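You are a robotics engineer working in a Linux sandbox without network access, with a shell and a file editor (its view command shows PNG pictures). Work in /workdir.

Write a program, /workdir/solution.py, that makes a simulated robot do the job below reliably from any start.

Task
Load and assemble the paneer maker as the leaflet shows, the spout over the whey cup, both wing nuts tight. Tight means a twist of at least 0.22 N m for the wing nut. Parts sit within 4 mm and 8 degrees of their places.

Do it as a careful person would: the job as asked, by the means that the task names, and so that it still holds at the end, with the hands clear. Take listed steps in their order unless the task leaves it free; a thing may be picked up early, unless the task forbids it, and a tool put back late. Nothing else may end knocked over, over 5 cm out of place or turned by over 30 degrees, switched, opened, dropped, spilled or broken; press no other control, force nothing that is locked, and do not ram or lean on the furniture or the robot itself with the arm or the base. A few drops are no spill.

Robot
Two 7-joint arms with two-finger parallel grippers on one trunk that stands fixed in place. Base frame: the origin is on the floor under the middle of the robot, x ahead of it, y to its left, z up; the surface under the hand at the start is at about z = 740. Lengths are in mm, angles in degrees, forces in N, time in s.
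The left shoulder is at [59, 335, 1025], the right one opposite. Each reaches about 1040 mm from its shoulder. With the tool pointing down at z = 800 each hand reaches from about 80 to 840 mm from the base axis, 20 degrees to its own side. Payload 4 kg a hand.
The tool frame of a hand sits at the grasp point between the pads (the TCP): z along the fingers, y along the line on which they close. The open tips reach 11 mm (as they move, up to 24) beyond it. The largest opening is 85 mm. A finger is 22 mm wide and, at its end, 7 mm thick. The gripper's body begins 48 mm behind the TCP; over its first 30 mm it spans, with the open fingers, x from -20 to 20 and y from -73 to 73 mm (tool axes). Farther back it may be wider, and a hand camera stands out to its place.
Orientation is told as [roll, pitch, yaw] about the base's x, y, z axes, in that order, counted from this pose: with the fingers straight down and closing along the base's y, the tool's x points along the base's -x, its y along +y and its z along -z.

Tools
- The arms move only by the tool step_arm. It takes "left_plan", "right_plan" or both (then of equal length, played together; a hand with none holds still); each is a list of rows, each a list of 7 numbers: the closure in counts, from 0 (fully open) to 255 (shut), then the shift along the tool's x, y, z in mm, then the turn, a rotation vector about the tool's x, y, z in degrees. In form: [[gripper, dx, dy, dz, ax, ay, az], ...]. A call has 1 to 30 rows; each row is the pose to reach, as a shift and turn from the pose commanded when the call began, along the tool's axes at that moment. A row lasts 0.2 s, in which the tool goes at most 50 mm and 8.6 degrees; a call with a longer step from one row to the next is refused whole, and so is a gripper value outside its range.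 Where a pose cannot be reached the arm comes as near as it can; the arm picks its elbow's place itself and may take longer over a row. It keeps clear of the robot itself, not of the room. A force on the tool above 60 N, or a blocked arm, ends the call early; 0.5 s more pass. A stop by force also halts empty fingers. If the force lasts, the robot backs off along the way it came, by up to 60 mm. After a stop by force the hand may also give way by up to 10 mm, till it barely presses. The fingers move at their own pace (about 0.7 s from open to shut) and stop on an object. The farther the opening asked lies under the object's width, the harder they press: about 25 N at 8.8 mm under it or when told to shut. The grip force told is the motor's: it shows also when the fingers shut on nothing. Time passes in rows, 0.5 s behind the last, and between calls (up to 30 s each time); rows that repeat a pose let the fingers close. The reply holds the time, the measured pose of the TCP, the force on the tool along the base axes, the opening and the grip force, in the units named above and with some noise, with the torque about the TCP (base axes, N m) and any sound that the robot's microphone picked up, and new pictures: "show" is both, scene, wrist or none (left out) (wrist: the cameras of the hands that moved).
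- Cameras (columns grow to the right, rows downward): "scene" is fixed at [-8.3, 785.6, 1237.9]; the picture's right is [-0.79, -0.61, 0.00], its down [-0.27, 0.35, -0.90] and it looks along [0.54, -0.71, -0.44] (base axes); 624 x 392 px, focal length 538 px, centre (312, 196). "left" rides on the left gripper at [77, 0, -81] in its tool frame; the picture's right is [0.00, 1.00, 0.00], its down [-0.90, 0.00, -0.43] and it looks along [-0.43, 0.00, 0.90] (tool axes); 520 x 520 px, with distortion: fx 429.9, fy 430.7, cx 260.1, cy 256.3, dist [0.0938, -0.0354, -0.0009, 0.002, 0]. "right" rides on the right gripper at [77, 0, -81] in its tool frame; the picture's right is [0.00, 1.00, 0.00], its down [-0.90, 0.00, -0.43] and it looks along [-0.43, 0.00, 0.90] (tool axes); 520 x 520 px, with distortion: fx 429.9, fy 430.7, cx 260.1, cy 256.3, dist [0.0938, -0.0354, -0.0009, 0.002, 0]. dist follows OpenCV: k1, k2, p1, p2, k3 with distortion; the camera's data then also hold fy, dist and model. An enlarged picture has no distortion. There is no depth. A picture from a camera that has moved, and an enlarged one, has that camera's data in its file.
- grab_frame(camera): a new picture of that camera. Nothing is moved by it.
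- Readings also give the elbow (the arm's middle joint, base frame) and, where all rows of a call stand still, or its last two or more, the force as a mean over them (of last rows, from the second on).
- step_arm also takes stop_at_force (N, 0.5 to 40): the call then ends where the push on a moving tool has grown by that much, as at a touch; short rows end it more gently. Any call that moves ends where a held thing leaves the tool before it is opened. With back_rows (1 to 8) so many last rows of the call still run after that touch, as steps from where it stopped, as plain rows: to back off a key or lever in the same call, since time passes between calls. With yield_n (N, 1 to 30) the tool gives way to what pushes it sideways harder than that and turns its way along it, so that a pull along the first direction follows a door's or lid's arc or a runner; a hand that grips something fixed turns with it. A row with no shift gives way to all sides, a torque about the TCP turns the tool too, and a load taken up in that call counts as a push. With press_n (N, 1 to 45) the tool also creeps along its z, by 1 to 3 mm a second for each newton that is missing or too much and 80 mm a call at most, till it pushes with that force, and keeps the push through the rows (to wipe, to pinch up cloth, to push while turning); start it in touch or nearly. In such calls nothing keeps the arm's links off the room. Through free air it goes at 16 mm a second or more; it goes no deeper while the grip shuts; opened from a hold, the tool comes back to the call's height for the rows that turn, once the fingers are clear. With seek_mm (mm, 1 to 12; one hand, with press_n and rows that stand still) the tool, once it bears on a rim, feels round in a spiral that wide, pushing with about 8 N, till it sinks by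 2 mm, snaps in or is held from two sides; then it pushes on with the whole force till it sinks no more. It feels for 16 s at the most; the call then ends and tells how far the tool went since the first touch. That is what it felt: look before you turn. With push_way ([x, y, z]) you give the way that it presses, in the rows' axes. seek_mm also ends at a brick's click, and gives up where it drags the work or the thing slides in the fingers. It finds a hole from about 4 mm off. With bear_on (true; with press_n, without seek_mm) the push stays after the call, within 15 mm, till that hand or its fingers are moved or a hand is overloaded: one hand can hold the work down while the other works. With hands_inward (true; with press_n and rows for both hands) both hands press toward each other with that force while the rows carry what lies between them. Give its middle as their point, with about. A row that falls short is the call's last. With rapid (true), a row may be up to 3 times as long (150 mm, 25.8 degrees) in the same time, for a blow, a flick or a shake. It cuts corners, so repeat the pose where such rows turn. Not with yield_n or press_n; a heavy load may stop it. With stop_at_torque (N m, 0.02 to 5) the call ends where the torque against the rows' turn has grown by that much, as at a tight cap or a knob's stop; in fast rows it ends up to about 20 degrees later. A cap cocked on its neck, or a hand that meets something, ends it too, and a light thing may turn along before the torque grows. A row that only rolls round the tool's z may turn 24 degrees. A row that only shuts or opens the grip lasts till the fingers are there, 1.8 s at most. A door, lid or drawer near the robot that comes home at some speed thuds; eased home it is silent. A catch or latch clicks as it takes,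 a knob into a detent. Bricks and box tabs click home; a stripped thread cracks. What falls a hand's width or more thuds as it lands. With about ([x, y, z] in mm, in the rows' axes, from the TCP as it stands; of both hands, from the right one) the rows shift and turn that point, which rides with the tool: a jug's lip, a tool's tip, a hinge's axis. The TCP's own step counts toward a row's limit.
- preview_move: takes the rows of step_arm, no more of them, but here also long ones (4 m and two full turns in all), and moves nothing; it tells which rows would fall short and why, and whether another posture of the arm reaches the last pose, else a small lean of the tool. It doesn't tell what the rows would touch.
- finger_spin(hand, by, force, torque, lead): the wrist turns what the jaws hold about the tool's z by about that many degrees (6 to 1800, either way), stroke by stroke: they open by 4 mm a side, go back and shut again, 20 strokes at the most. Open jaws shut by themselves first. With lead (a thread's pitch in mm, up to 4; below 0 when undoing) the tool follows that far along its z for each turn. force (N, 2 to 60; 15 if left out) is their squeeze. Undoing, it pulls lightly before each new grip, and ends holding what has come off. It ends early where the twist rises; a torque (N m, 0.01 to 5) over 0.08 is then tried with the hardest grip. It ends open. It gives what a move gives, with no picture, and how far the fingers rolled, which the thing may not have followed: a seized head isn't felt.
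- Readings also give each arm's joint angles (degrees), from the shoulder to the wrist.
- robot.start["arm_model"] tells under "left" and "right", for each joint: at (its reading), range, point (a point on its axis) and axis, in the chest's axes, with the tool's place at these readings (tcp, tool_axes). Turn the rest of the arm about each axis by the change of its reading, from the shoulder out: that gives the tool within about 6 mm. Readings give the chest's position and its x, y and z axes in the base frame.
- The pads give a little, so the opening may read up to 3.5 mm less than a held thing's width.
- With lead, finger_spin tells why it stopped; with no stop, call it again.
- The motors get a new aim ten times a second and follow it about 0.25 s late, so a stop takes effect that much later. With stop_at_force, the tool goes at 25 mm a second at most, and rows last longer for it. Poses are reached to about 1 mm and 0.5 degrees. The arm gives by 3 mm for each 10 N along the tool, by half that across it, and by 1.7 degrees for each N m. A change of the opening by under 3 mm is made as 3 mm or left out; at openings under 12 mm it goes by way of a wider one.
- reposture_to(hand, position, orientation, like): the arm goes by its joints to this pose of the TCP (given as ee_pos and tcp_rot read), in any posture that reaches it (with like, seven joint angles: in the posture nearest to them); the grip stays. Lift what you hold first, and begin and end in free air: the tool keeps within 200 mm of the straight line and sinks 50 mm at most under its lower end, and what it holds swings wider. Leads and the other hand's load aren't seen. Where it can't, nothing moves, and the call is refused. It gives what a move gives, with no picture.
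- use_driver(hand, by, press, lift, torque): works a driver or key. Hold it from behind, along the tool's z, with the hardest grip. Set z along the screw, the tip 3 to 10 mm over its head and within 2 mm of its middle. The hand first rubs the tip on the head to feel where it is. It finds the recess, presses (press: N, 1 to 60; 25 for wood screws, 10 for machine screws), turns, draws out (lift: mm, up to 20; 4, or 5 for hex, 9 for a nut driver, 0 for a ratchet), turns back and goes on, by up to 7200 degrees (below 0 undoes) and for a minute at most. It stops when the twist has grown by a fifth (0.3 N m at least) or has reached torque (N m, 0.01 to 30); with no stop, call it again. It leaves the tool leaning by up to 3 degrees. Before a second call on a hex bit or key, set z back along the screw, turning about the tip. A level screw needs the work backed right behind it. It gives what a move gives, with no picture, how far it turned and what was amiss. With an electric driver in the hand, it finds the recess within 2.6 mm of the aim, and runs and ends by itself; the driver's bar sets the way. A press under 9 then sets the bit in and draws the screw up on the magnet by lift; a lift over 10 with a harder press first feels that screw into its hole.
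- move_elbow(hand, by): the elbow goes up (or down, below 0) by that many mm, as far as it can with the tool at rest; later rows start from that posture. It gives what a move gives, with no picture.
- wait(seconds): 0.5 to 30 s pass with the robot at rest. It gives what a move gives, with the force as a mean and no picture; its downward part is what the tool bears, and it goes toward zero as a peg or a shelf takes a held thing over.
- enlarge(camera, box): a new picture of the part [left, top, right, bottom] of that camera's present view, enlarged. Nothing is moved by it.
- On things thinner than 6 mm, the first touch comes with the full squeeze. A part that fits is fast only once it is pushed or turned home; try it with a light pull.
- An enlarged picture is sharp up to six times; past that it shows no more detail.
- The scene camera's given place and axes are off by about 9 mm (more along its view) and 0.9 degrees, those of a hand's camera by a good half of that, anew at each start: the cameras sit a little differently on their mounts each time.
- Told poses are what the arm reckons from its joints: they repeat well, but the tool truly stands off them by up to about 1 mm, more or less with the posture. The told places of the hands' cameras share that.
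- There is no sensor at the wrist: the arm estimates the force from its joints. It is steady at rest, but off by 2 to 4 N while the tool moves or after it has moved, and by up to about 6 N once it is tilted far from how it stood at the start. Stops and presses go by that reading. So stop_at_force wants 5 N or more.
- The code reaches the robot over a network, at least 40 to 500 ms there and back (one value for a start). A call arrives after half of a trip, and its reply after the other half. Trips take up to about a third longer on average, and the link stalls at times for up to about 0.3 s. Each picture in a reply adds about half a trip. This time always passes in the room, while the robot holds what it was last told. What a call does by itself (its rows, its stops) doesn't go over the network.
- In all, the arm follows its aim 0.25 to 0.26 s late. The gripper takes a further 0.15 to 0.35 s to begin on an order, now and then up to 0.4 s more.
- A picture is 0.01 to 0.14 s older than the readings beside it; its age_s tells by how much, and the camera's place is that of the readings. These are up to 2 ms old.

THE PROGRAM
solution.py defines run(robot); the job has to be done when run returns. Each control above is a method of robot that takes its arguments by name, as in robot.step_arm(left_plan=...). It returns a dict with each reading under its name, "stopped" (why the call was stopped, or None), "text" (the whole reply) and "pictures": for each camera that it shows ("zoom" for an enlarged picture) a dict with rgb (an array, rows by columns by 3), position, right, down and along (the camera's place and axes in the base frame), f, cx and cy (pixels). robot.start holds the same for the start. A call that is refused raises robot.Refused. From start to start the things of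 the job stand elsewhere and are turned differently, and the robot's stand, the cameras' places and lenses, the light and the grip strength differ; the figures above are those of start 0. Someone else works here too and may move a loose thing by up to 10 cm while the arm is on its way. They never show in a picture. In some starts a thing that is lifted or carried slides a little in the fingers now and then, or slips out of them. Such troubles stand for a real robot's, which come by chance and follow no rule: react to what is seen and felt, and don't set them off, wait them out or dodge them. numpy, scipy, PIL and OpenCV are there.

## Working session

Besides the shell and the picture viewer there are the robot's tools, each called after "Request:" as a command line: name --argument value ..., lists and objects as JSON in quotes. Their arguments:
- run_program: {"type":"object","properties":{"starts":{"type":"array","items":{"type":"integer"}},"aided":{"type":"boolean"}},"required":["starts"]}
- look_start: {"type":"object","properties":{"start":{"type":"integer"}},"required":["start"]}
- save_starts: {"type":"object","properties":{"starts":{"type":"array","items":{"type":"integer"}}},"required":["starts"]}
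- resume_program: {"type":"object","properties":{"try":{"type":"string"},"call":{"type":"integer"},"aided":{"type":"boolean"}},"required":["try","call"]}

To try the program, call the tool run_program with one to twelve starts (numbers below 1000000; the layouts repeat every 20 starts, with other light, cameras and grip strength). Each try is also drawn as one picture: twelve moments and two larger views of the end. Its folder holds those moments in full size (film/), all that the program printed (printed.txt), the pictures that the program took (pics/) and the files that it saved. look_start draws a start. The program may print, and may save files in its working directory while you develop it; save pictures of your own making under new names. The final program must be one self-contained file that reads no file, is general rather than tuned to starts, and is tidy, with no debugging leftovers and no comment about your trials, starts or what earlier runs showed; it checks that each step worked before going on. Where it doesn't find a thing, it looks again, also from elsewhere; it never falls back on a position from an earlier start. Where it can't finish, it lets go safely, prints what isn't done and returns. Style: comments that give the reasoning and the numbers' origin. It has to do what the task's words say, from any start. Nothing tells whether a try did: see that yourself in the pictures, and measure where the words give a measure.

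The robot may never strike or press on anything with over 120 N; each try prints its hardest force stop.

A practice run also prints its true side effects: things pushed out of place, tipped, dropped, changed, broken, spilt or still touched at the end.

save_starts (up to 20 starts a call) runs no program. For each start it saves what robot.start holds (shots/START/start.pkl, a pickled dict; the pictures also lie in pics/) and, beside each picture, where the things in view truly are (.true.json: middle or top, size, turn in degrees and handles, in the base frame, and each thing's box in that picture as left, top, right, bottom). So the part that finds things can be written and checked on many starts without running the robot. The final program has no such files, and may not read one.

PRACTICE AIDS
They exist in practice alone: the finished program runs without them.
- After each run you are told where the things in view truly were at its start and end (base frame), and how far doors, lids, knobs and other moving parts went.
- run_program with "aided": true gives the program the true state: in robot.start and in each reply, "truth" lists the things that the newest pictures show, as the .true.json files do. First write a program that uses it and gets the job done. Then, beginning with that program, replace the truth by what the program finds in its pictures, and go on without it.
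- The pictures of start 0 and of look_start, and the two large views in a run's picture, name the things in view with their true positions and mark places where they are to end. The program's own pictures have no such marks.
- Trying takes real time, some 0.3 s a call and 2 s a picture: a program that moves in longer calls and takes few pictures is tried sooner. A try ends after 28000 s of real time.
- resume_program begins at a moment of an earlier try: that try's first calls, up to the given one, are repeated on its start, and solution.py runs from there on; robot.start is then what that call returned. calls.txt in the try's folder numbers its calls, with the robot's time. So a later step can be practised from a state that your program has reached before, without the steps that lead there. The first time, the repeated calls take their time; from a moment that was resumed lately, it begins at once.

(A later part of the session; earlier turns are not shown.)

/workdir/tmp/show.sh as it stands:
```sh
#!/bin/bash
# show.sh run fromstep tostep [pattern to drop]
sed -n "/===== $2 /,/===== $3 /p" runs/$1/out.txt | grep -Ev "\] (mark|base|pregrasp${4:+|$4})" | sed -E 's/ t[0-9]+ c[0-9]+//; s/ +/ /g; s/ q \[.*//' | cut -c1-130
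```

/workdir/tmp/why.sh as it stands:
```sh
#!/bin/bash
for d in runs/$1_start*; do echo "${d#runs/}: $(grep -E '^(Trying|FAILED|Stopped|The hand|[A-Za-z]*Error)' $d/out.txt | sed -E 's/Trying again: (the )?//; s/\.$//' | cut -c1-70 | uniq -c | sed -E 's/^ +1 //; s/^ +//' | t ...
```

```bash
cd /workdir; cp -r src tmp/src_042; grep -v '^     ' runs/042_start212/out.txt | cut -c1-200; awk '$2>=56' runs/042_start212/calls_full.txt | grep -v enlarge | cut -c1-520 | sed -E 's/\| (wrist_force|ft_torque|gripper_width|gripper_force)[^|]*//g'; tmp/why.sh 042
```

```text
[58 t155 c12] fixture base s=0.62 [686.8 -12.6 846. ] tilt 0 base s=0.11 [688.1  37.4 846. ] tilt 0
[58 t155 c13] fixture curd board s=0.36 [686.1 269.9 745. ] tilt 0 curd board s=0.21 [613.6 469.3 745. ] tilt 0
[58 t155 c14] fixture spring board s=0.44 [333.  535.2 751. ] tilt 0 spring board s=0.43 [ 666.  -311.3  751. ] tilt 0
[62 t166 c19] survey [686. 270. 745.]
[63 t174 c19] elbow (np.float64(76.84758919253045), array([-21.6, -11.3,  26.5, 120.2, -16.4,  49.5,  -8. ]))
[64 t175 c19] elbow (np.float64(76.8475891925305), array([-21.6, -11.3,  26.5, 120.2, -16.4,  49.5,  -8. ]))
[65 t176 c19] elbow (np.float64(76.8475891925305), array([-21.6, -11.3,  26.5, 120.2, -16.4,  49.5,  -8. ]))
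[66 t177 c19] elbow (np.float64(76.8475891925305), array([-21.6, -11.3,  26.5, 120.2, -16.4,  49.5,  -8. ]))
Stopped, as the elbow would touch the wall. Not done: fitting a whey cup, fitting a drip dish, fitting a drain disc, fitting a cake of curd, fitting a drain disc, fitting a cake of curd, fitting a che
## 56 reposture_to {'hand': 'right', 'position': [385.37233194653265, -339.04487442081086, 1081.2927131599092], 'orientation': [7.573142788273831, 25.305490469302505, -176.7474162797477], 'like': [7.190255904594826, -15.480808825217627, 0.0, 118.70134233507251, 11.664898020308526, 52.58002040902417, -10.756602347933162]} => t: 152.0 | ee_pos: [385.1, -338.9, 1081.6] | tcp_rot: [7.4, 25.5, -176.9] | joint ang
## 58 reposture_to {'hand': 'right', 'position': [310.0, -330.0, 1100.0], 'orientation': [0.0, 0.0, 180.0], 'like': [-0.0, -8.570090764067826, 0.0, 104.34067904784341, 0.0, 84.22941171622443, -7.016709298534876e-15]} => t: 154.6 | ee_pos: [309.8, -329.2, 1099.7] | tcp_rot: [-0.1, 0.1, 180.0] | joint angles: [1.8, -8.7, 1.7, 104.5, 0.1, 84.2, -0.2]
## 59 step_arm {'left_plan': (12, [0.0, 423.395, -21.221, 28.012, -13.769, 11.164, -3.076])} => t: 163.2 | ee_pos: [733.7, 351.6, 1071.4] | tcp_rot: [14.3, 10.6, -175.5] | joint angles: [-7.8, 47.5, 3.8, 31.9, -18.1, 91.4, 5.0]
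## 61 step_arm {'left_plan': (10, [0.0, -163.789, -74.264, -7.454, -6.155, 19.31, -60.439])} => t: 166.2 | ee_pos: [569.0, 412.7, 1030.1] | tcp_rot: [30.9, 4.9, -111.6] | joint angles: [-8.3, 12.4, 13.0, 104.4, -30.9, 40.7, -27.0]
## 63 step_arm {'left_plan': (7, [0.0, 28.755, -213.208, -154.294, 6.999, 8.836, 4.646])} => t: 174.3 | ee_pos: [336.1, 534.8, 1056.8] | tcp_rot: [23.6, 14.8, -111.9] | joint angles: [-21.6, -11.3, 26.5, 120.2, -16.4, 49.5, -8.0]
## 64 move_elbow {'hand': 'left', 'by': 100} => t: 175.3 | ee_pos: [336.2, 534.8, 1056.8] | tcp_rot: [23.6, 14.8, -111.9] | joint angles: [-21.6, -11.3, 26.5, 120.2, -16.4, 49.5, -8.0] | left hand out of reach, approached as far as the arm can: row 1
## 65 move_elbow {'hand': 'left', 'by': 100} => t: 176.2 | ee_pos: [336.2, 534.8, 1056.8] | tcp_rot: [23.6, 14.8, -111.9] | joint angles: [-21.6, -11.3, 26.5, 120.2, -16.4, 49.5, -8.0] | left hand out of reach, approached as far as the arm can: row 1
## 66 move_elbow {'hand': 'left', 'by': 100} => t: 177.2 | ee_pos: [336.2, 534.8, 1056.8] | tcp_rot: [23.6, 14.8, -111.9] | joint angles: [-21.6, -11.3, 26.5, 120.2, -16.4, 49.5, -8.0] | left hand out of reach, approached as far as the arm can: row 1
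## 67 move_elbow {'hand': 'left', 'by': 100} => t: 178.1 | ee_pos: [336.2, 534.8, 1056.8] | tcp_rot: [23.6, 14.8, -111.9] | joint angles: [-21.6, -11.3, 26.5, 120.2, -16.4, 49.5, -8.0] | left hand out of reach, approached as far as the arm can: row 1
## 68 step_arm {'left_plan': (11, [0.0, 92.378, -47.431, -43.343, 11.952, -26.75, 63.79])} => t: 181.7 | ee_pos: [311.2, 635.1, 1100.6] | tcp_rot: [0.2, 0.1, -179.9] | joint angles: [-25.4, 11.9, 32.6, 84.5, -6.6, 85.6, 57.9]
042_start134: cake of curd is no longer where it was;cake of curd is not in the fingers;cake of curd is not where it seemed to be;
042_start175: press bar is not in the fingers;
042_start203: 
042_start205: spring seat is not in the fingers;thick washer is not in the fingers;2 thick washer is not where it seemed to be;there is no way to take the thick washer;thick washer is not where it seemed to be;thick washer is not in the fingers;
042_start207: thick washer does not go into its place;
042_start212: Stopped, as the elbow would touch the wall. Not done: fitting a whey c;
042_start216: press bar is no longer where it was;spring seat is not in the fingers;
042_start217: thick washer is no longer where it was;thick washer is not where it seemed to be;
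042_start218: drip dish does not go into its place;2 cake of curd is not in the fingers;2 wing nut does not go into its place;
042_start219: cake of curd is no longer where it was;cake of curd is not where it seemed to be;
```

```bash
cd /workdir && export OMP_NUM_THREADS=1 OPENBLAS_NUM_THREADS=1; cat > tmp/fx.py <<'EOF'
import re,glob,sys,numpy as np
np.set_printoptions(precision=2,suppress=True,linewidth=200)
R=[]
for d in sorted(sum((glob.glob('/workdir/runs/'+a+'*') for a in sys.argv[1:]),[])):
    L=[l for l in open(d+'/out.txt') if '] fixture' in l]
    if len(L)!=3: print(d,len(L));continue
    F=[[(float(s),np.array(p.split(),float)) for s,p in re.findall(r's=([\d.]+) \[([^\]]*)\]',l)] for l in L]
    R.append([f[0][0] for f in F]+[f[1][0]/f[0][0] if len(f)>1 else 0 for f in F]+[*(F[1][0][1]-F[0][0][1])[:2],*(F[2][0][1]-F[0][0][1])[:2]])
R=np.array(R);print(len(R))
for i,n in enumerate('base curd spring rb rc rs cx cy sx sy'.split()): print(n,np.sort(R[:,i])[[0,1,2,3,len(R)//2,-4,-3,-2,-1]])
EOF
python3 tmp/fx.py 029 030 034 041 042; cat src/15_search.py
```

```text
/workdir/runs/034_start90 6
49
base [0.48 0.48 0.5  0.51 0.56 0.62 0.62 0.62 0.62]
curd [0.27 0.29 0.31 0.31 0.36 0.46 0.48 0.48 0.53]
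spring [0.38 0.39 0.4  0.4  0.46 0.55 0.6  0.61 0.62]
rb [0.13 0.13 0.13 0.14 0.27 1.   1.   1.   1.  ]
rc [0.   0.   0.29 0.31 0.63 1.   1.   1.   1.  ]
rs [0.22 0.38 0.4  0.46 0.98 1.   1.   1.   1.  ]
cx [-34.  -33.5 -33.5 -33.2   0.4  55.9  67.2  67.5  67.9]
cy [257.1 257.2 259.7 272.2 299.3 323.3 323.9 331.1 332.9]
sx [-353.8  -36.2  -35.6  -35.5   -8.1   47.5   48.3   54.5   56.6]
sy [-315.9 -314.9 -314.8 -314.2 -278.6 -258.1 -255.9  -32.2  547.8]


# ---------------------------------------------------------------- finding things in a picture

# True things score 0.3 to 0.8, and grain or shadows that chance to fit stay under 0.2.
GLIMPSED, SEEN = 0.13, 0.22


def direction_maps(view, shape, cell):
    """For eight directions, how strong an edge there is in or beside each cell of the picture."""
    xx, xy, yy = np.moveaxis(view.edge_field(shape.outline_only), -1, 0)
    strength = (xx + yy) / (xx + yy + 9.0 ** 2)
    angle = np.arctan2(2 * xy, xx - yy)
    window = np.ones((cell + cell // 2 | 1,) * 2, np.uint8)
    maps = np.array([cv2.dilate(strength * ramp(np.cos(angle - k * np.pi / 4), 0.5, 0.9), window)
                     [cell // 2::cell, cell // 2::cell] for k in range(8)])
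    return maps - 0.8 * maps.mean(0)       # clutter has edges in all directions, and proves nothing


def search(shape, rests, floor, view, count, allowed):
    """The likeliest poses of a thing that lies at the floor's height, by sliding the edges of each of its
    resting poses over the picture. allowed tells for places in a view whether the thing can be there."""
    scale = view.scale_at(view.at_height((FRAME / 2, FRAME / 2), floor))
    cell = max(1, round(shape.step * scale))
    maps = direction_maps(view, shape, cell)
    size, rim = maps.shape[1], int(2 * shape.radius * scale / cell) + 2
    maps = np.pad(maps, ((0, 0), (rim, rim), (rim, rim)))
    pixels = np.dstack(np.meshgrid(*[np.arange(size) * cell + cell // 2] * 2))
    suits = cv2.resize(COLOURS[shape.colour](*np.moveaxis(view.tints, -1, 0)), (size, size), interpolation=cv2.INTER_AREA)
    suits = ramp(cv2.GaussianBlur(suits, (0, 0), 0.45 * shape.radius * scale / cell), 0.02, 0.15)
    places = view.at_height(np.dstack(np.meshgrid(*[np.arange(4, FRAME, 8)] * 2)).reshape(-1, 2), floor + 8)
    suits *= cv2.resize(allowed(places, view).reshape(FRAME // 8, -1).astype(np.float32), (size, size))
    heights = [floor - carry(rest, shape.skin - shape.middle)[:, 2].min() for rest in rests]

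    def resting(index, pixel):
        return shift(view.at_height(pixel, heights[index])) @ rests[index] @ shift(-shape.middle)

    # A thing looks different across a wide picture, so each tile of some 17 degrees gets its own edges.
    best, which = np.zeros((size, size), np.float32), np.zeros((size, size), int)
    cuts = np.linspace(0, size, int(np.ceil(FRAME / view.focal / 0.3)) + 1).astype(int)
    for (top, bottom), (left, right) in itertools.product(itertools.pairwise(cuts), repeat=2):
        tile = np.s_[top:bottom, left:right]
        if suits[tile].max() < 0.5:
            continue
        centre = np.average(pixels[tile].reshape(-1, 2), 0, suits[tile].ravel())
        for index in range(len(rests)):
            pose = resting(index, centre)
            points, ways = shape.edges(carry(inverse(pose), view.eye))
            start = view.project(carry(pose, points))
            along = unit(view.project(carry(pose, points + 0.1 * ways)) - start)
            some = distinct(start, along, 1.5 * cell)
            doubled = 2 * np.arctan2(along[:, 1], along[:, 0])
            directions = np.round(doubled * 4 / np.pi + 4).astype(int) % 8
            offsets = np.round((start - centre) / cell).clip(-rim, rim).astype(int) + rim
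            # The edges along the thing and those across it must both be there.
            lengthwise = np.cos(doubled - np.angle(np.exp(1j * doubled[some]).sum())) > 0
            score = 1.0
            for group in (some[lengthwise[some]], some[~lengthwise[some]]):
                group = group[::len(group) // 32 + 1]
                total = sum(maps[k, top + y:bottom + y, left + x:right + x]
                            for k, (x, y) in zip(directions[group].tolist(), offsets[group].tolist()))
                score = score * np.sqrt(np.maximum(total, 0) / max(len(group), 1))
            which[tile][score > best[tile]] = index
            best[tile] = np.maximum(best[tile], score)
    best *= suits
    found = []
    while len(found) < count and best.max() > 0.12:
        row, column = np.unravel_index(best.argmax(), best.shape)
        found.append(Thing(shape, resting(which[row, column], pixels[row, column]), float(best.max())))
        cv2.circle(best, (int(column), int(row)), int(0.6 * shape.radius * scale / cell), 0, -1)
    return found


def colour_match(thing, view, others=()):
    """The share of the pixels under a thing that have its colour."""
    middle, radius = thing.middle, thing.shape.radius
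    grid = np.dstack(np.meshgrid(*[np.linspace(-1, 1, 30)] * 2)).reshape(-1, 2)
    pixels = view.project(middle) + grid * radius * view.scale_at(middle)
    rays, distance = view.rays(pixels), length(middle - view.eye)
    back = inverse(thing.pose)
    hit = thing.shape.blocks(carry(back, view.eye + rays * (distance + 2 * radius)), carry(back, view.eye))
    hit &= view.shows(view.eye + rays * (distance - radius / 2), others)
    return float(COLOURS[thing.shape.colour](*sample(view.tints, pixels[None])[0][hit].T).mean()) if hit.any() else 0.0


def best_of(things):
    return max(things, key=lambda thing: thing.score)


def checked(thing, views, others, reach):
    """A thing fitted to those pictures that show it, and scored by its colour as well as its edges."""
    views = [view for view in views if view.shows(thing.skin[::3]).mean() > (0.6 if thing.shape in PARTS else 0.15)]
    if not views:
        return Thing(thing.shape, thing.pose)
    if thing.shape in PARTS:
        thing = fit(thing, views, others, reach, (10, 10, 8, 20, 20, 20))
    else:      # base and boards stand level on the table
        thing = fit(Thing(thing.shape, shift(*thing.pose[:2, 3], TABLE) @ turn(heading(thing.pose[:, 0]) * EZ)),
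                    views, others, reach, (15, 15, 0.05, 0.01, 0.01, 5))
    thing.score *= max(ramp(colour_match(thing, view, view.in_line(thing, others)), 0.1, 0.7) for view in views)
    return thing


def sightings(kind, rests, floor, views, others, allowed):
    """Things of a kind in the pictures, best first. Each is checked in all pictures of the same camera."""
    def in_sight(places, view):
        return allowed(places, view) & view.shows(places, others)

    found = [(thing, view.camera) for view in views for thing in search(kind, rests, floor, view, kind.count + 1, in_sight)]
    found = [checked(thing, [view for view in views if view.camera is camera], others, 3 + 2 * kind.step)
             for thing, camera in sorted(found, key=lambda pair: -pair[0].score)[:4 * kind.count + 3]]
    return sorted(found, key=lambda thing: -thing.score)


def spout_checked(dish, views, others):
    """The dish, turned till its spout fits: the rims fit at any heading, and outweigh it."""
    poses = dish.pose @ np.array(headed(range(0, 360, 4)))
    spout = best_of(fit(Thing(SPOUT, pose), views, others, 3, (3, 0.5, 0.5, 0.5, 0.5, 3), pose[:3, :3]) for pose in poses)
    turned = heading(carry(inverse(dish.pose), spout.middle)) - heading(SPOUT.middle)
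    return Thing(DISH, dish.pose @ turn(turned * EZ), dish.score * ramp(spout.score, 0.1, 0.2))


def recognise(guess, views, others):
    """The exact pose of a part in close pictures from two sides; afresh if the guess does not fit well."""
    kind = guess.shape
    found = [checked(guess, views, others, 4)]
    if found[0].score < 0.45 or kind is NUT:      # a nut has many poses that fit by half
        found += [checked(start, views, others, 4) for view in views
                  for start in search(kind, kind.rests + kind.spills, max(TABLE, guess.skin[:, 2].min()), view, 2,
                                      lambda places, view: view.shows(places))]
    if kind is BAR:      # its long edges fit anywhere along it
        found += [checked(Thing(BAR, best_of(found).pose @ shift(x, 0, 0)), views, others, 2.5) for x in range(-24, 25, 4)]
    seen = checked(checked(best_of(found), views, others, 2.5), views, others, 1.2)
    lean = swing(seen.pose[:3, 2], EZ * np.sign(seen.pose[2, 2]))
    if length(lean) < 10:      # a small part's tilt is uncertain by some degrees, and most things lie flat
        flat = fit(Thing(kind, turned_about(seen.middle, lean) @ seen.pose), views, others, 2, (10, 10, 8, 0.01, 0.01, 20))
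        if flat.score > 0.9 * fit(seen, views, others, 0, (1,) * 6).score:
            seen.pose = flat.pose
    return spout_checked(seen, views, others) if kind is DISH else seen
```

```bash
cd /workdir && python3 tmp/slips.py 042; tmp/show.sh 042_start205 13 15 | head -48
```

```text
042_start134 #3 disc slid 4/-2°; #4 curd LOST +2s z815 w47.9; #5 curd slid 5/3°; #11 seat slid 1/1°
042_start175 #2 dish slid 1/-1°; #4 curd slid 2/-0°; #9 bar LOST +4s z926 w32.0; #17 nut slid -1/3°; #20 nut slid 1/6°
042_start203 
042_start205 #10 seat LOST +6s z1000 w24.0; #16 washer LOST +7s z999 w21.1; #17 washer LOST +5s z997 w22.7
042_start207 #11 seat slid 3/1°
042_start212 
042_start216 #9 bar slid 4/0°; #11 seat LOST +6s z982 w24.4; #17 nut slid 9/5°
042_start217 #4 curd slid -1/3°; #16 nut slid 2/-0°
042_start218 #2 dish slid 3/10°; #5 curd LOST +1s z805 w47.1; #6 curd LOST +1s z784 w43.7; #21 nut slid -3/11°; #21 nut slid -1/9°
042_start219 
{'cup': '0/9', 'dish': '0/10', 'disc': '0/18', 'curd': '3/21', 'hoop': '0/9', 'follower': '0/9', 'bar': '1/10', 'seat': '2/20', 'spring': '0/18', 'washer': '2/21', 'nut': '0/37'}
[492] step ===== 13 thick washer
[496] examine thick washer s=0.75 [ 473.9 -241.2 752.6] tilt 0 moved [-0.19 0.07 0.99] gap 0.1
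[496] plan right cost 0.4 direct H [-0. 0. 25.18] lean 0 tilts 0 0 sweep 6.0
[501] grip left 0.0 w 22.7 g 39.1 miss [0.47 0.15 0.62] F [ 0.6 -0.8 1.8]
[506] hold thick washer s=0.68 d [-0.62 -0.14 -0. ] r [-0.02 0.55 0. ]
[506] goal s= 0.64 d(tool) [0.33 0.21 0.97]
[508] lower (0, 0) left 0.0 of 22.0 miss [-0.46 0.25 0.51] F [0.9 0.8 1.5] 
[517] inspect thick washer s=0.74 off [-0.24 0.31 0.55] tilt 0.0
[517] step ===== 14 thick washer
[521] examine thick washer s=0.80 [ 517. -225.2 752.9] tilt 0 moved [-0.2 0.04 1.22] gap 0.4
[521] plan right cost 0.0 direct H [-0. 0. 25.18] lean 0 tilts 0 0 sweep 6.0
[526] grip left 0.0 w 21.1 g 42.5 miss [ 0.39 0.43 -0.11] F [ 0.8 -0.6 1.3]
Trying again: the thick washer is not in the fingers.
[543] survey [538. 71. 977.]
 thick washer s=0.31 [504. 11.3 804.2] tilt 65 gap -1.8
[551] examine thick washer s=0.20 [498.8 -8.1 806.6] tilt 89 moved [ -5.21 -19.48 2.41] gap -2.3
Trying again: the thick washer is not where it seemed to be.
[565] survey [ 517. -309. 751.]
 thick washer s=0.40 [ 625.2 -109.2 771.5] tilt 61 gap 1.1
[574] examine thick washer s=0.16 [636.2 -93.3 766.1] tilt 66 moved [10.94 15.94 -5.41] gap -3.3
Trying again: the thick washer is not where it seemed to be.
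[586] survey [ 625. -109. 772.]
 thick washer s=0.39 [484.5 -32.1 765.8] tilt 52 gap -4.8
[590] examine thick washer s=0.31 [486.6 -13.3 766.4] tilt 86 moved [ 2.18 18.76 0.64] gap -5.0
Trying again: there is no way to take the thick washer.
[602] survey [525. -12. 846.]
 thick washer s=0.42 [570.1 -64.4 771.3] tilt 61 gap -2.2
[606] examine thick washer s=0.09 [567.1 -63. 767.1] tilt 82 moved [-2.98 1.45 -4.27] gap -4.7
Trying again: the thick washer is not where it seemed to be.
[619] survey [519. 271. 745.]
 thick washer s=0.69 [535. 312.1 752.4] tilt 3 gap -0.7
[627] examine thick washer s=0.72 [534.8 311.8 751.8] tilt 0 moved [-0.24 -0.29 -0.55] gap -0.6
[627] plan left cost 0.0 direct H [-0. 0. 25.18] lean 0 tilts 0 0 sweep 6.0
[632] grip left 0.0 w 22.7 g 39.8 miss [0.21 0.18 0.16] F [-0.1 1.2 0.7]
Trying again: the thick washer is not in the fingers.
[647] survey [472. 116. 974.]
 thick washer s=0.50 [503.2 140.1 745.8] tilt 45 gap -4.0
[651] examine thick washer s=0.67 [503. 139.7 747.5] tilt 40 moved [-0.22 -0.42 1.67] gap -1.7
[651] plan left cost 8.3 direct H [-8.8 0. 25.7] lean 30 tilts 17 30 sweep 4.0
[656] grip left 0.0 w 22.7 g 40.3 miss [-0.38 -0.68 0.26] F [ 0.7 -0.4 2.1]
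[661] hold thick washer s=0.71 d [-0.68 0.07 -0.01] r [-0.05 0.2 -0.06]
[661] goal s= 0.78 d(tool) [-0.56 0. -0.22]
[663] lower (0, 0) left 0.0 of 22.0 miss [ 0.26 -0.4 0.63] F [-0.4 0.8 2.8] 
[672] inspect thick washer s=0.72 off [-0.12 0.08 -0.16] tilt 0.0
[672] step ===== 15 wing nut
```

```bash
cd /workdir && for a in "042_start207 13 15" "042_start218 1 2" "042_start218 15 17"; do tmp/show.sh $a | grep -v "lower (-\?[12]\|lower (0, -\?1" | head -42; echo; done
```

```text
[422] step ===== 13 thick washer
[426] examine thick washer s=0.66 [ 462. -208.3 742.4] tilt 0 moved [-0.04 0.1 0.64] gap -0.1
[426] plan left cost 1.4 direct H [-0. 0. 25.18] lean 0 tilts 0 0 sweep 6.0
[435] examine thick washer s=0.69 [ 461.1 -208.7 741.8] tilt 0 moved [-0.86 -0.4 -0.56] gap -0.7
[435] plan left cost 1.4 direct H [-0. 0. 25.18] lean 0 tilts 0 0 sweep 6.0
[440] grip left 0.0 w 22.8 g 28.2 miss [ 0.45 0.11 -0.17] F [ 1.1 -0.3 -0.8]
[445] hold thick washer s=0.64 d [-0.34 0.14 0. ] r [ 0.01 -0.24 0. ]
[445] goal s= 0.65 d(tool) [-0.07 0.07 -0.03]
[447] lower (0, 0) left 0.0 of 22.0 miss [ 0.19 -0.28 0.39] F [1.2 2.2 2.6] 
[456] inspect thick washer s=0.74 off [ 0.06 -0.22 0.46] tilt 0.0
[456] step ===== 14 thick washer
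[465] examine thick washer s=0.36 [ 760.4 -296.7 755.4] tilt 75 moved [ 2.64 1.37 -4.06] gap 0.9
[465] plan right cost 10.9 direct H [-10.1 0. 19.98] lean 90 tilts 16 90 sweep 6.0
[470] grip left 0.0 w 21.4 g 23.6 miss [0.86 0.06 0.09] F [0.1 0. 1. ]
[475] hold thick washer s=0.30 d [0.83 0.03 0.01] r [-0. 0.01 0.03]
[475] goal s= 0.71 d(tool) [-0.11 -0.27 -0.29]
[477] lower (0, 0) left 24.9 of 22.0 miss [ 0.26 0.68 25.16] F [-1.4 0.9 0.4] stopped in row 8 (
[496] hold thick washer s=0.42 d [0.52 0.02 0.02] r [ 0. -1.42 -0.12]
[496] goal s= 0.64 d(tool) [ 0.33 -0.27 -0.61]
[498] lower (0, 0) left 25.5 of 22.0 miss [ 0.6 0.61 25.79] F [0. 0.7 1.9] stopped in row 7 (
[517] hold thick washer s=0.42 d [0.02 0.01 0.01] r [ 0. -1.51 -0.11]
[517] goal s= 0.65 d(tool) [ 0.4 -0.18 -0.82]
[519] lower (0, 0) left 25.5 of 22.0 miss [ 0.2 -0.2 25.75] F [-1. 1.2 1.3] stopped in row 7 (
Trying again: the thick washer does not go into its place.
[536] hold thick washer s=0.37 d [0.17 0.01 0.01] r [-0. -1.16 -0.01]
[538] lower (0, 0) left 5.1 of 2 miss [1.12 0.81 5.17] F [ 1.4 -1.8 2.3] stopped in row 6 (
[552] examine thick washer s=0.71 [ 555.9 -158.4 751.6] tilt 0 moved [ 6.79 -2.15 -9.83] gap -0.9
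[552] plan right cost 1.0 direct H [ 7.54 0. 25.14] lean 10 tilts 10 10 sweep 6.0
[557] grip left 0.0 w 22.1 g 26.7 miss [-0.18 0.34 0.59] F [ 0.4 -1.7 0.5]
[563] hold thick washer s=0.67 d [-0.52 0.07 -0. ] r [ 0.02 -0.38 -0.01]
[563] goal s= 0.60 d(tool) [-0.45 -0.03 -0.74]
[565] lower (0, 0) left 0.0 of 22.0 miss [-0.11 0.04 0.74] F [-0.1 -0.7 1.8] 
[574] inspect thick washer s=0.64 off [-0.85 0.2 0.81] tilt 0.0
[574] step ===== 15 wing nut

[102] step ===== 1 drip dish
[111] examine drip dish s=0.56 [775.9 312.8 758.3] tilt 0 moved [ 0.46 0.38 -0.13] gap 0.6
[111] plan left cost 4.1 direct H [ 8.82 43.8 29.52] lean 10 tilts 10 10 sweep 6.0
[116] grip left 0.0 w 4.0 g 22.8 miss [-0.33 0.32 0.23] F [0.5 1.3 0.8]
[120] hold drip dish s=0.25 d [0.61 0.48 2.76] r [ 1.27 9.85 -0.68]
[120] goal s= 0.47 d(tool) [ 0.58 0.25 -0.19]
Trying again: the drip dish does not go into its place.
[122] hold drip dish s=0.23 d [-0.06 -0.03 -0. ] r [ 0.09 -0.15 -0.09]
[124] lower (0, 0) left 0.0 of 2 miss [-0.41 -0.66 1.79] F [-1.8 -0.7 2.8] 
[131] examine drip dish s=0.59 [749.5 226. 758.1] tilt 0 moved [-4.33 -7.53 0.4 ] gap 0.4
[131] plan left cost 0.5 direct H [ 0. 43.8 29.68] lean 0 tilts 0 0 sweep 6.0
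[136] grip left 0.0 w 4.7 g 23.5 miss [ 0.64 -0.15 0.15] F [-0.3 0.6 1.3]
[139] hold drip dish s=0.39 d [ 0.35 -0.12 0. ] r [-0.1 -0.48 0.03]
[139] goal s= 0.51 d(tool) [ 0.55 0.42 -0.08]
[141] lower (0, 0) left 0.0 of 8.5 miss [0.27 0.11 0.64] F [-0.9 -0.2 -0.3] 
[150] inspect drip dish s=0.60 off [0.54 0.21 0.35] tilt 0.0
[150] step ===== 2 drain disc

[551] step ===== 15 wing nut
[555] examine wing nut s=0.49 [ 537.7 -375.1 757.3] tilt 90 moved [-2.1 -0.29 -0.63] gap -0.2
[555] plan right cost 0.8 ASIDE side13 H [ 0.41 -8.5 18.85] lean 90 tilts 3 2 sweep 6.0
[560] grip left 0.0 w 18.0 g 20.0 miss [ 0.59 -0.37 0.24] F [-0.9 1.3 4.2]
[563] hold wing nut s=0.59 d [-0.18 -0.7 0. ] r [-0.11 0.26 -0.11]
[565] lower (0, 0) left 0.0 of 2 miss [-0.34 -0.21 0.3 ] F [-1.3 0.4 2.6] 
[572] examine wing nut s=0.56 [ 658.8 -254.1 757.5] tilt 89 moved [-0.22 -0.41 -0.2 ] gap -0.2
[572] plan right cost 8.8 direct H [-6.38 0. 25.96] lean 60 tilts 35 60 sweep 6.0
[579] grip left 0.0 w 39.7 g 25.6 miss [ 0.16 -0.39 0.43] F [-1.2 1.1 3.5]
[585] hold wing nut s=0.63 d [-0.12 -0.01 -0. ] r [-0.05 0.13 0.16]
[585] goal s= 0.58 d(tool) [-0.23 -0.01 0.26]
[587] lower (0, 0) left 0.0 of 9.0 miss [-0.03 -0.07 -0.44] F [3.4 2. 1.6] 
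[596] inspect wing nut s=0.60 off [0.08 0.3 0.05] tilt 0.0
[596] step ===== 16 wing nut
[600] examine wing nut s=0.59 [ 540.4 -287. 757.7] tilt 90 moved [ 2.76 -0.32 -0.41] gap 0.0
[600] plan right cost 0.8 ANYHOW side8 H [ 7. 8.5 19.93] lean 90 tilts 17 17 sweep 6.0
[605] grip left 0.0 w 15.5 g 17.2 miss [-0.2 -0.65 0.17] F [-1.3 -0.1 4. ]
[608] hold wing nut s=0.22 d [-3.56 -0.29 -2.65] r [ 0.33 10.78 -2.76]
Trying again: the wing nut does not go into its place.
[610] hold wing nut s=0.31 d [-1.85 0.03 -1.46] r [ 0.4 9.06 -2.88]
Trying again: the wing nut does not go into its place.
[612] hold wing nut s=0.29 d [0.09 0. 0. ] r [ 0.02 -0.05 -0.09]
[614] lower (0, 0) left 0.0 of 2 miss [0.46 0.35 1.11] F [-2.8 0.6 4.2] 
[621] examine wing nut s=0.52 [ 618.3 -459.3 757.5] tilt 86 moved [-2.08 2.87 -4.34] gap -0.6
[621] plan right cost 0.8 ASIDE side13 H [ 0.41 -8.5 18.85] lean 90 tilts 4 2 sweep 6.0
[626] grip left 0.0 w 18.0 g 20.0 miss [-0.03 0.32 -0.34] F [1.3 1.9 1.8]
[629] hold wing nut s=0.53 d [0.32 0.02 0. ] r [ 0.09 -0.94 -0.16]
[631] lower (0, 0) left 0.0 of 2 miss [0.05 0.06 0.69] F [-0.5 0.1 2.7] 
[638] examine wing nut s=0.54 [ 659.8 -253.6 757.8] tilt 89 moved [0.76 0.05 0.1 ] gap 0.1
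[638] plan right cost 8.1 direct H [-5.3 0. 24.08] lean 60 tilts 34 60 sweep 6.0
[645] grip left 0.0 w 39.7 g 25.5 miss [-0.15 0.15 -0.15] F [-1.8 2.8 3.2]
[651] hold wing nut s=0.62 d [0.3 0. 0. ] r [-0.01 -0.2 0.15]
[651] goal s= 0.60 d(tool) [ 0.13 -0.17 -0.2 ]
[653] lower (0, 0) left 0.0 of 9.0 miss [-0.35 0.09 -0.1 ] F [4.3 1.3 1.9] 
[662] inspect wing nut s=0.61 off [-0.3 -0.04 0.12] tilt 0.0
[662] step ===== 17 None
```

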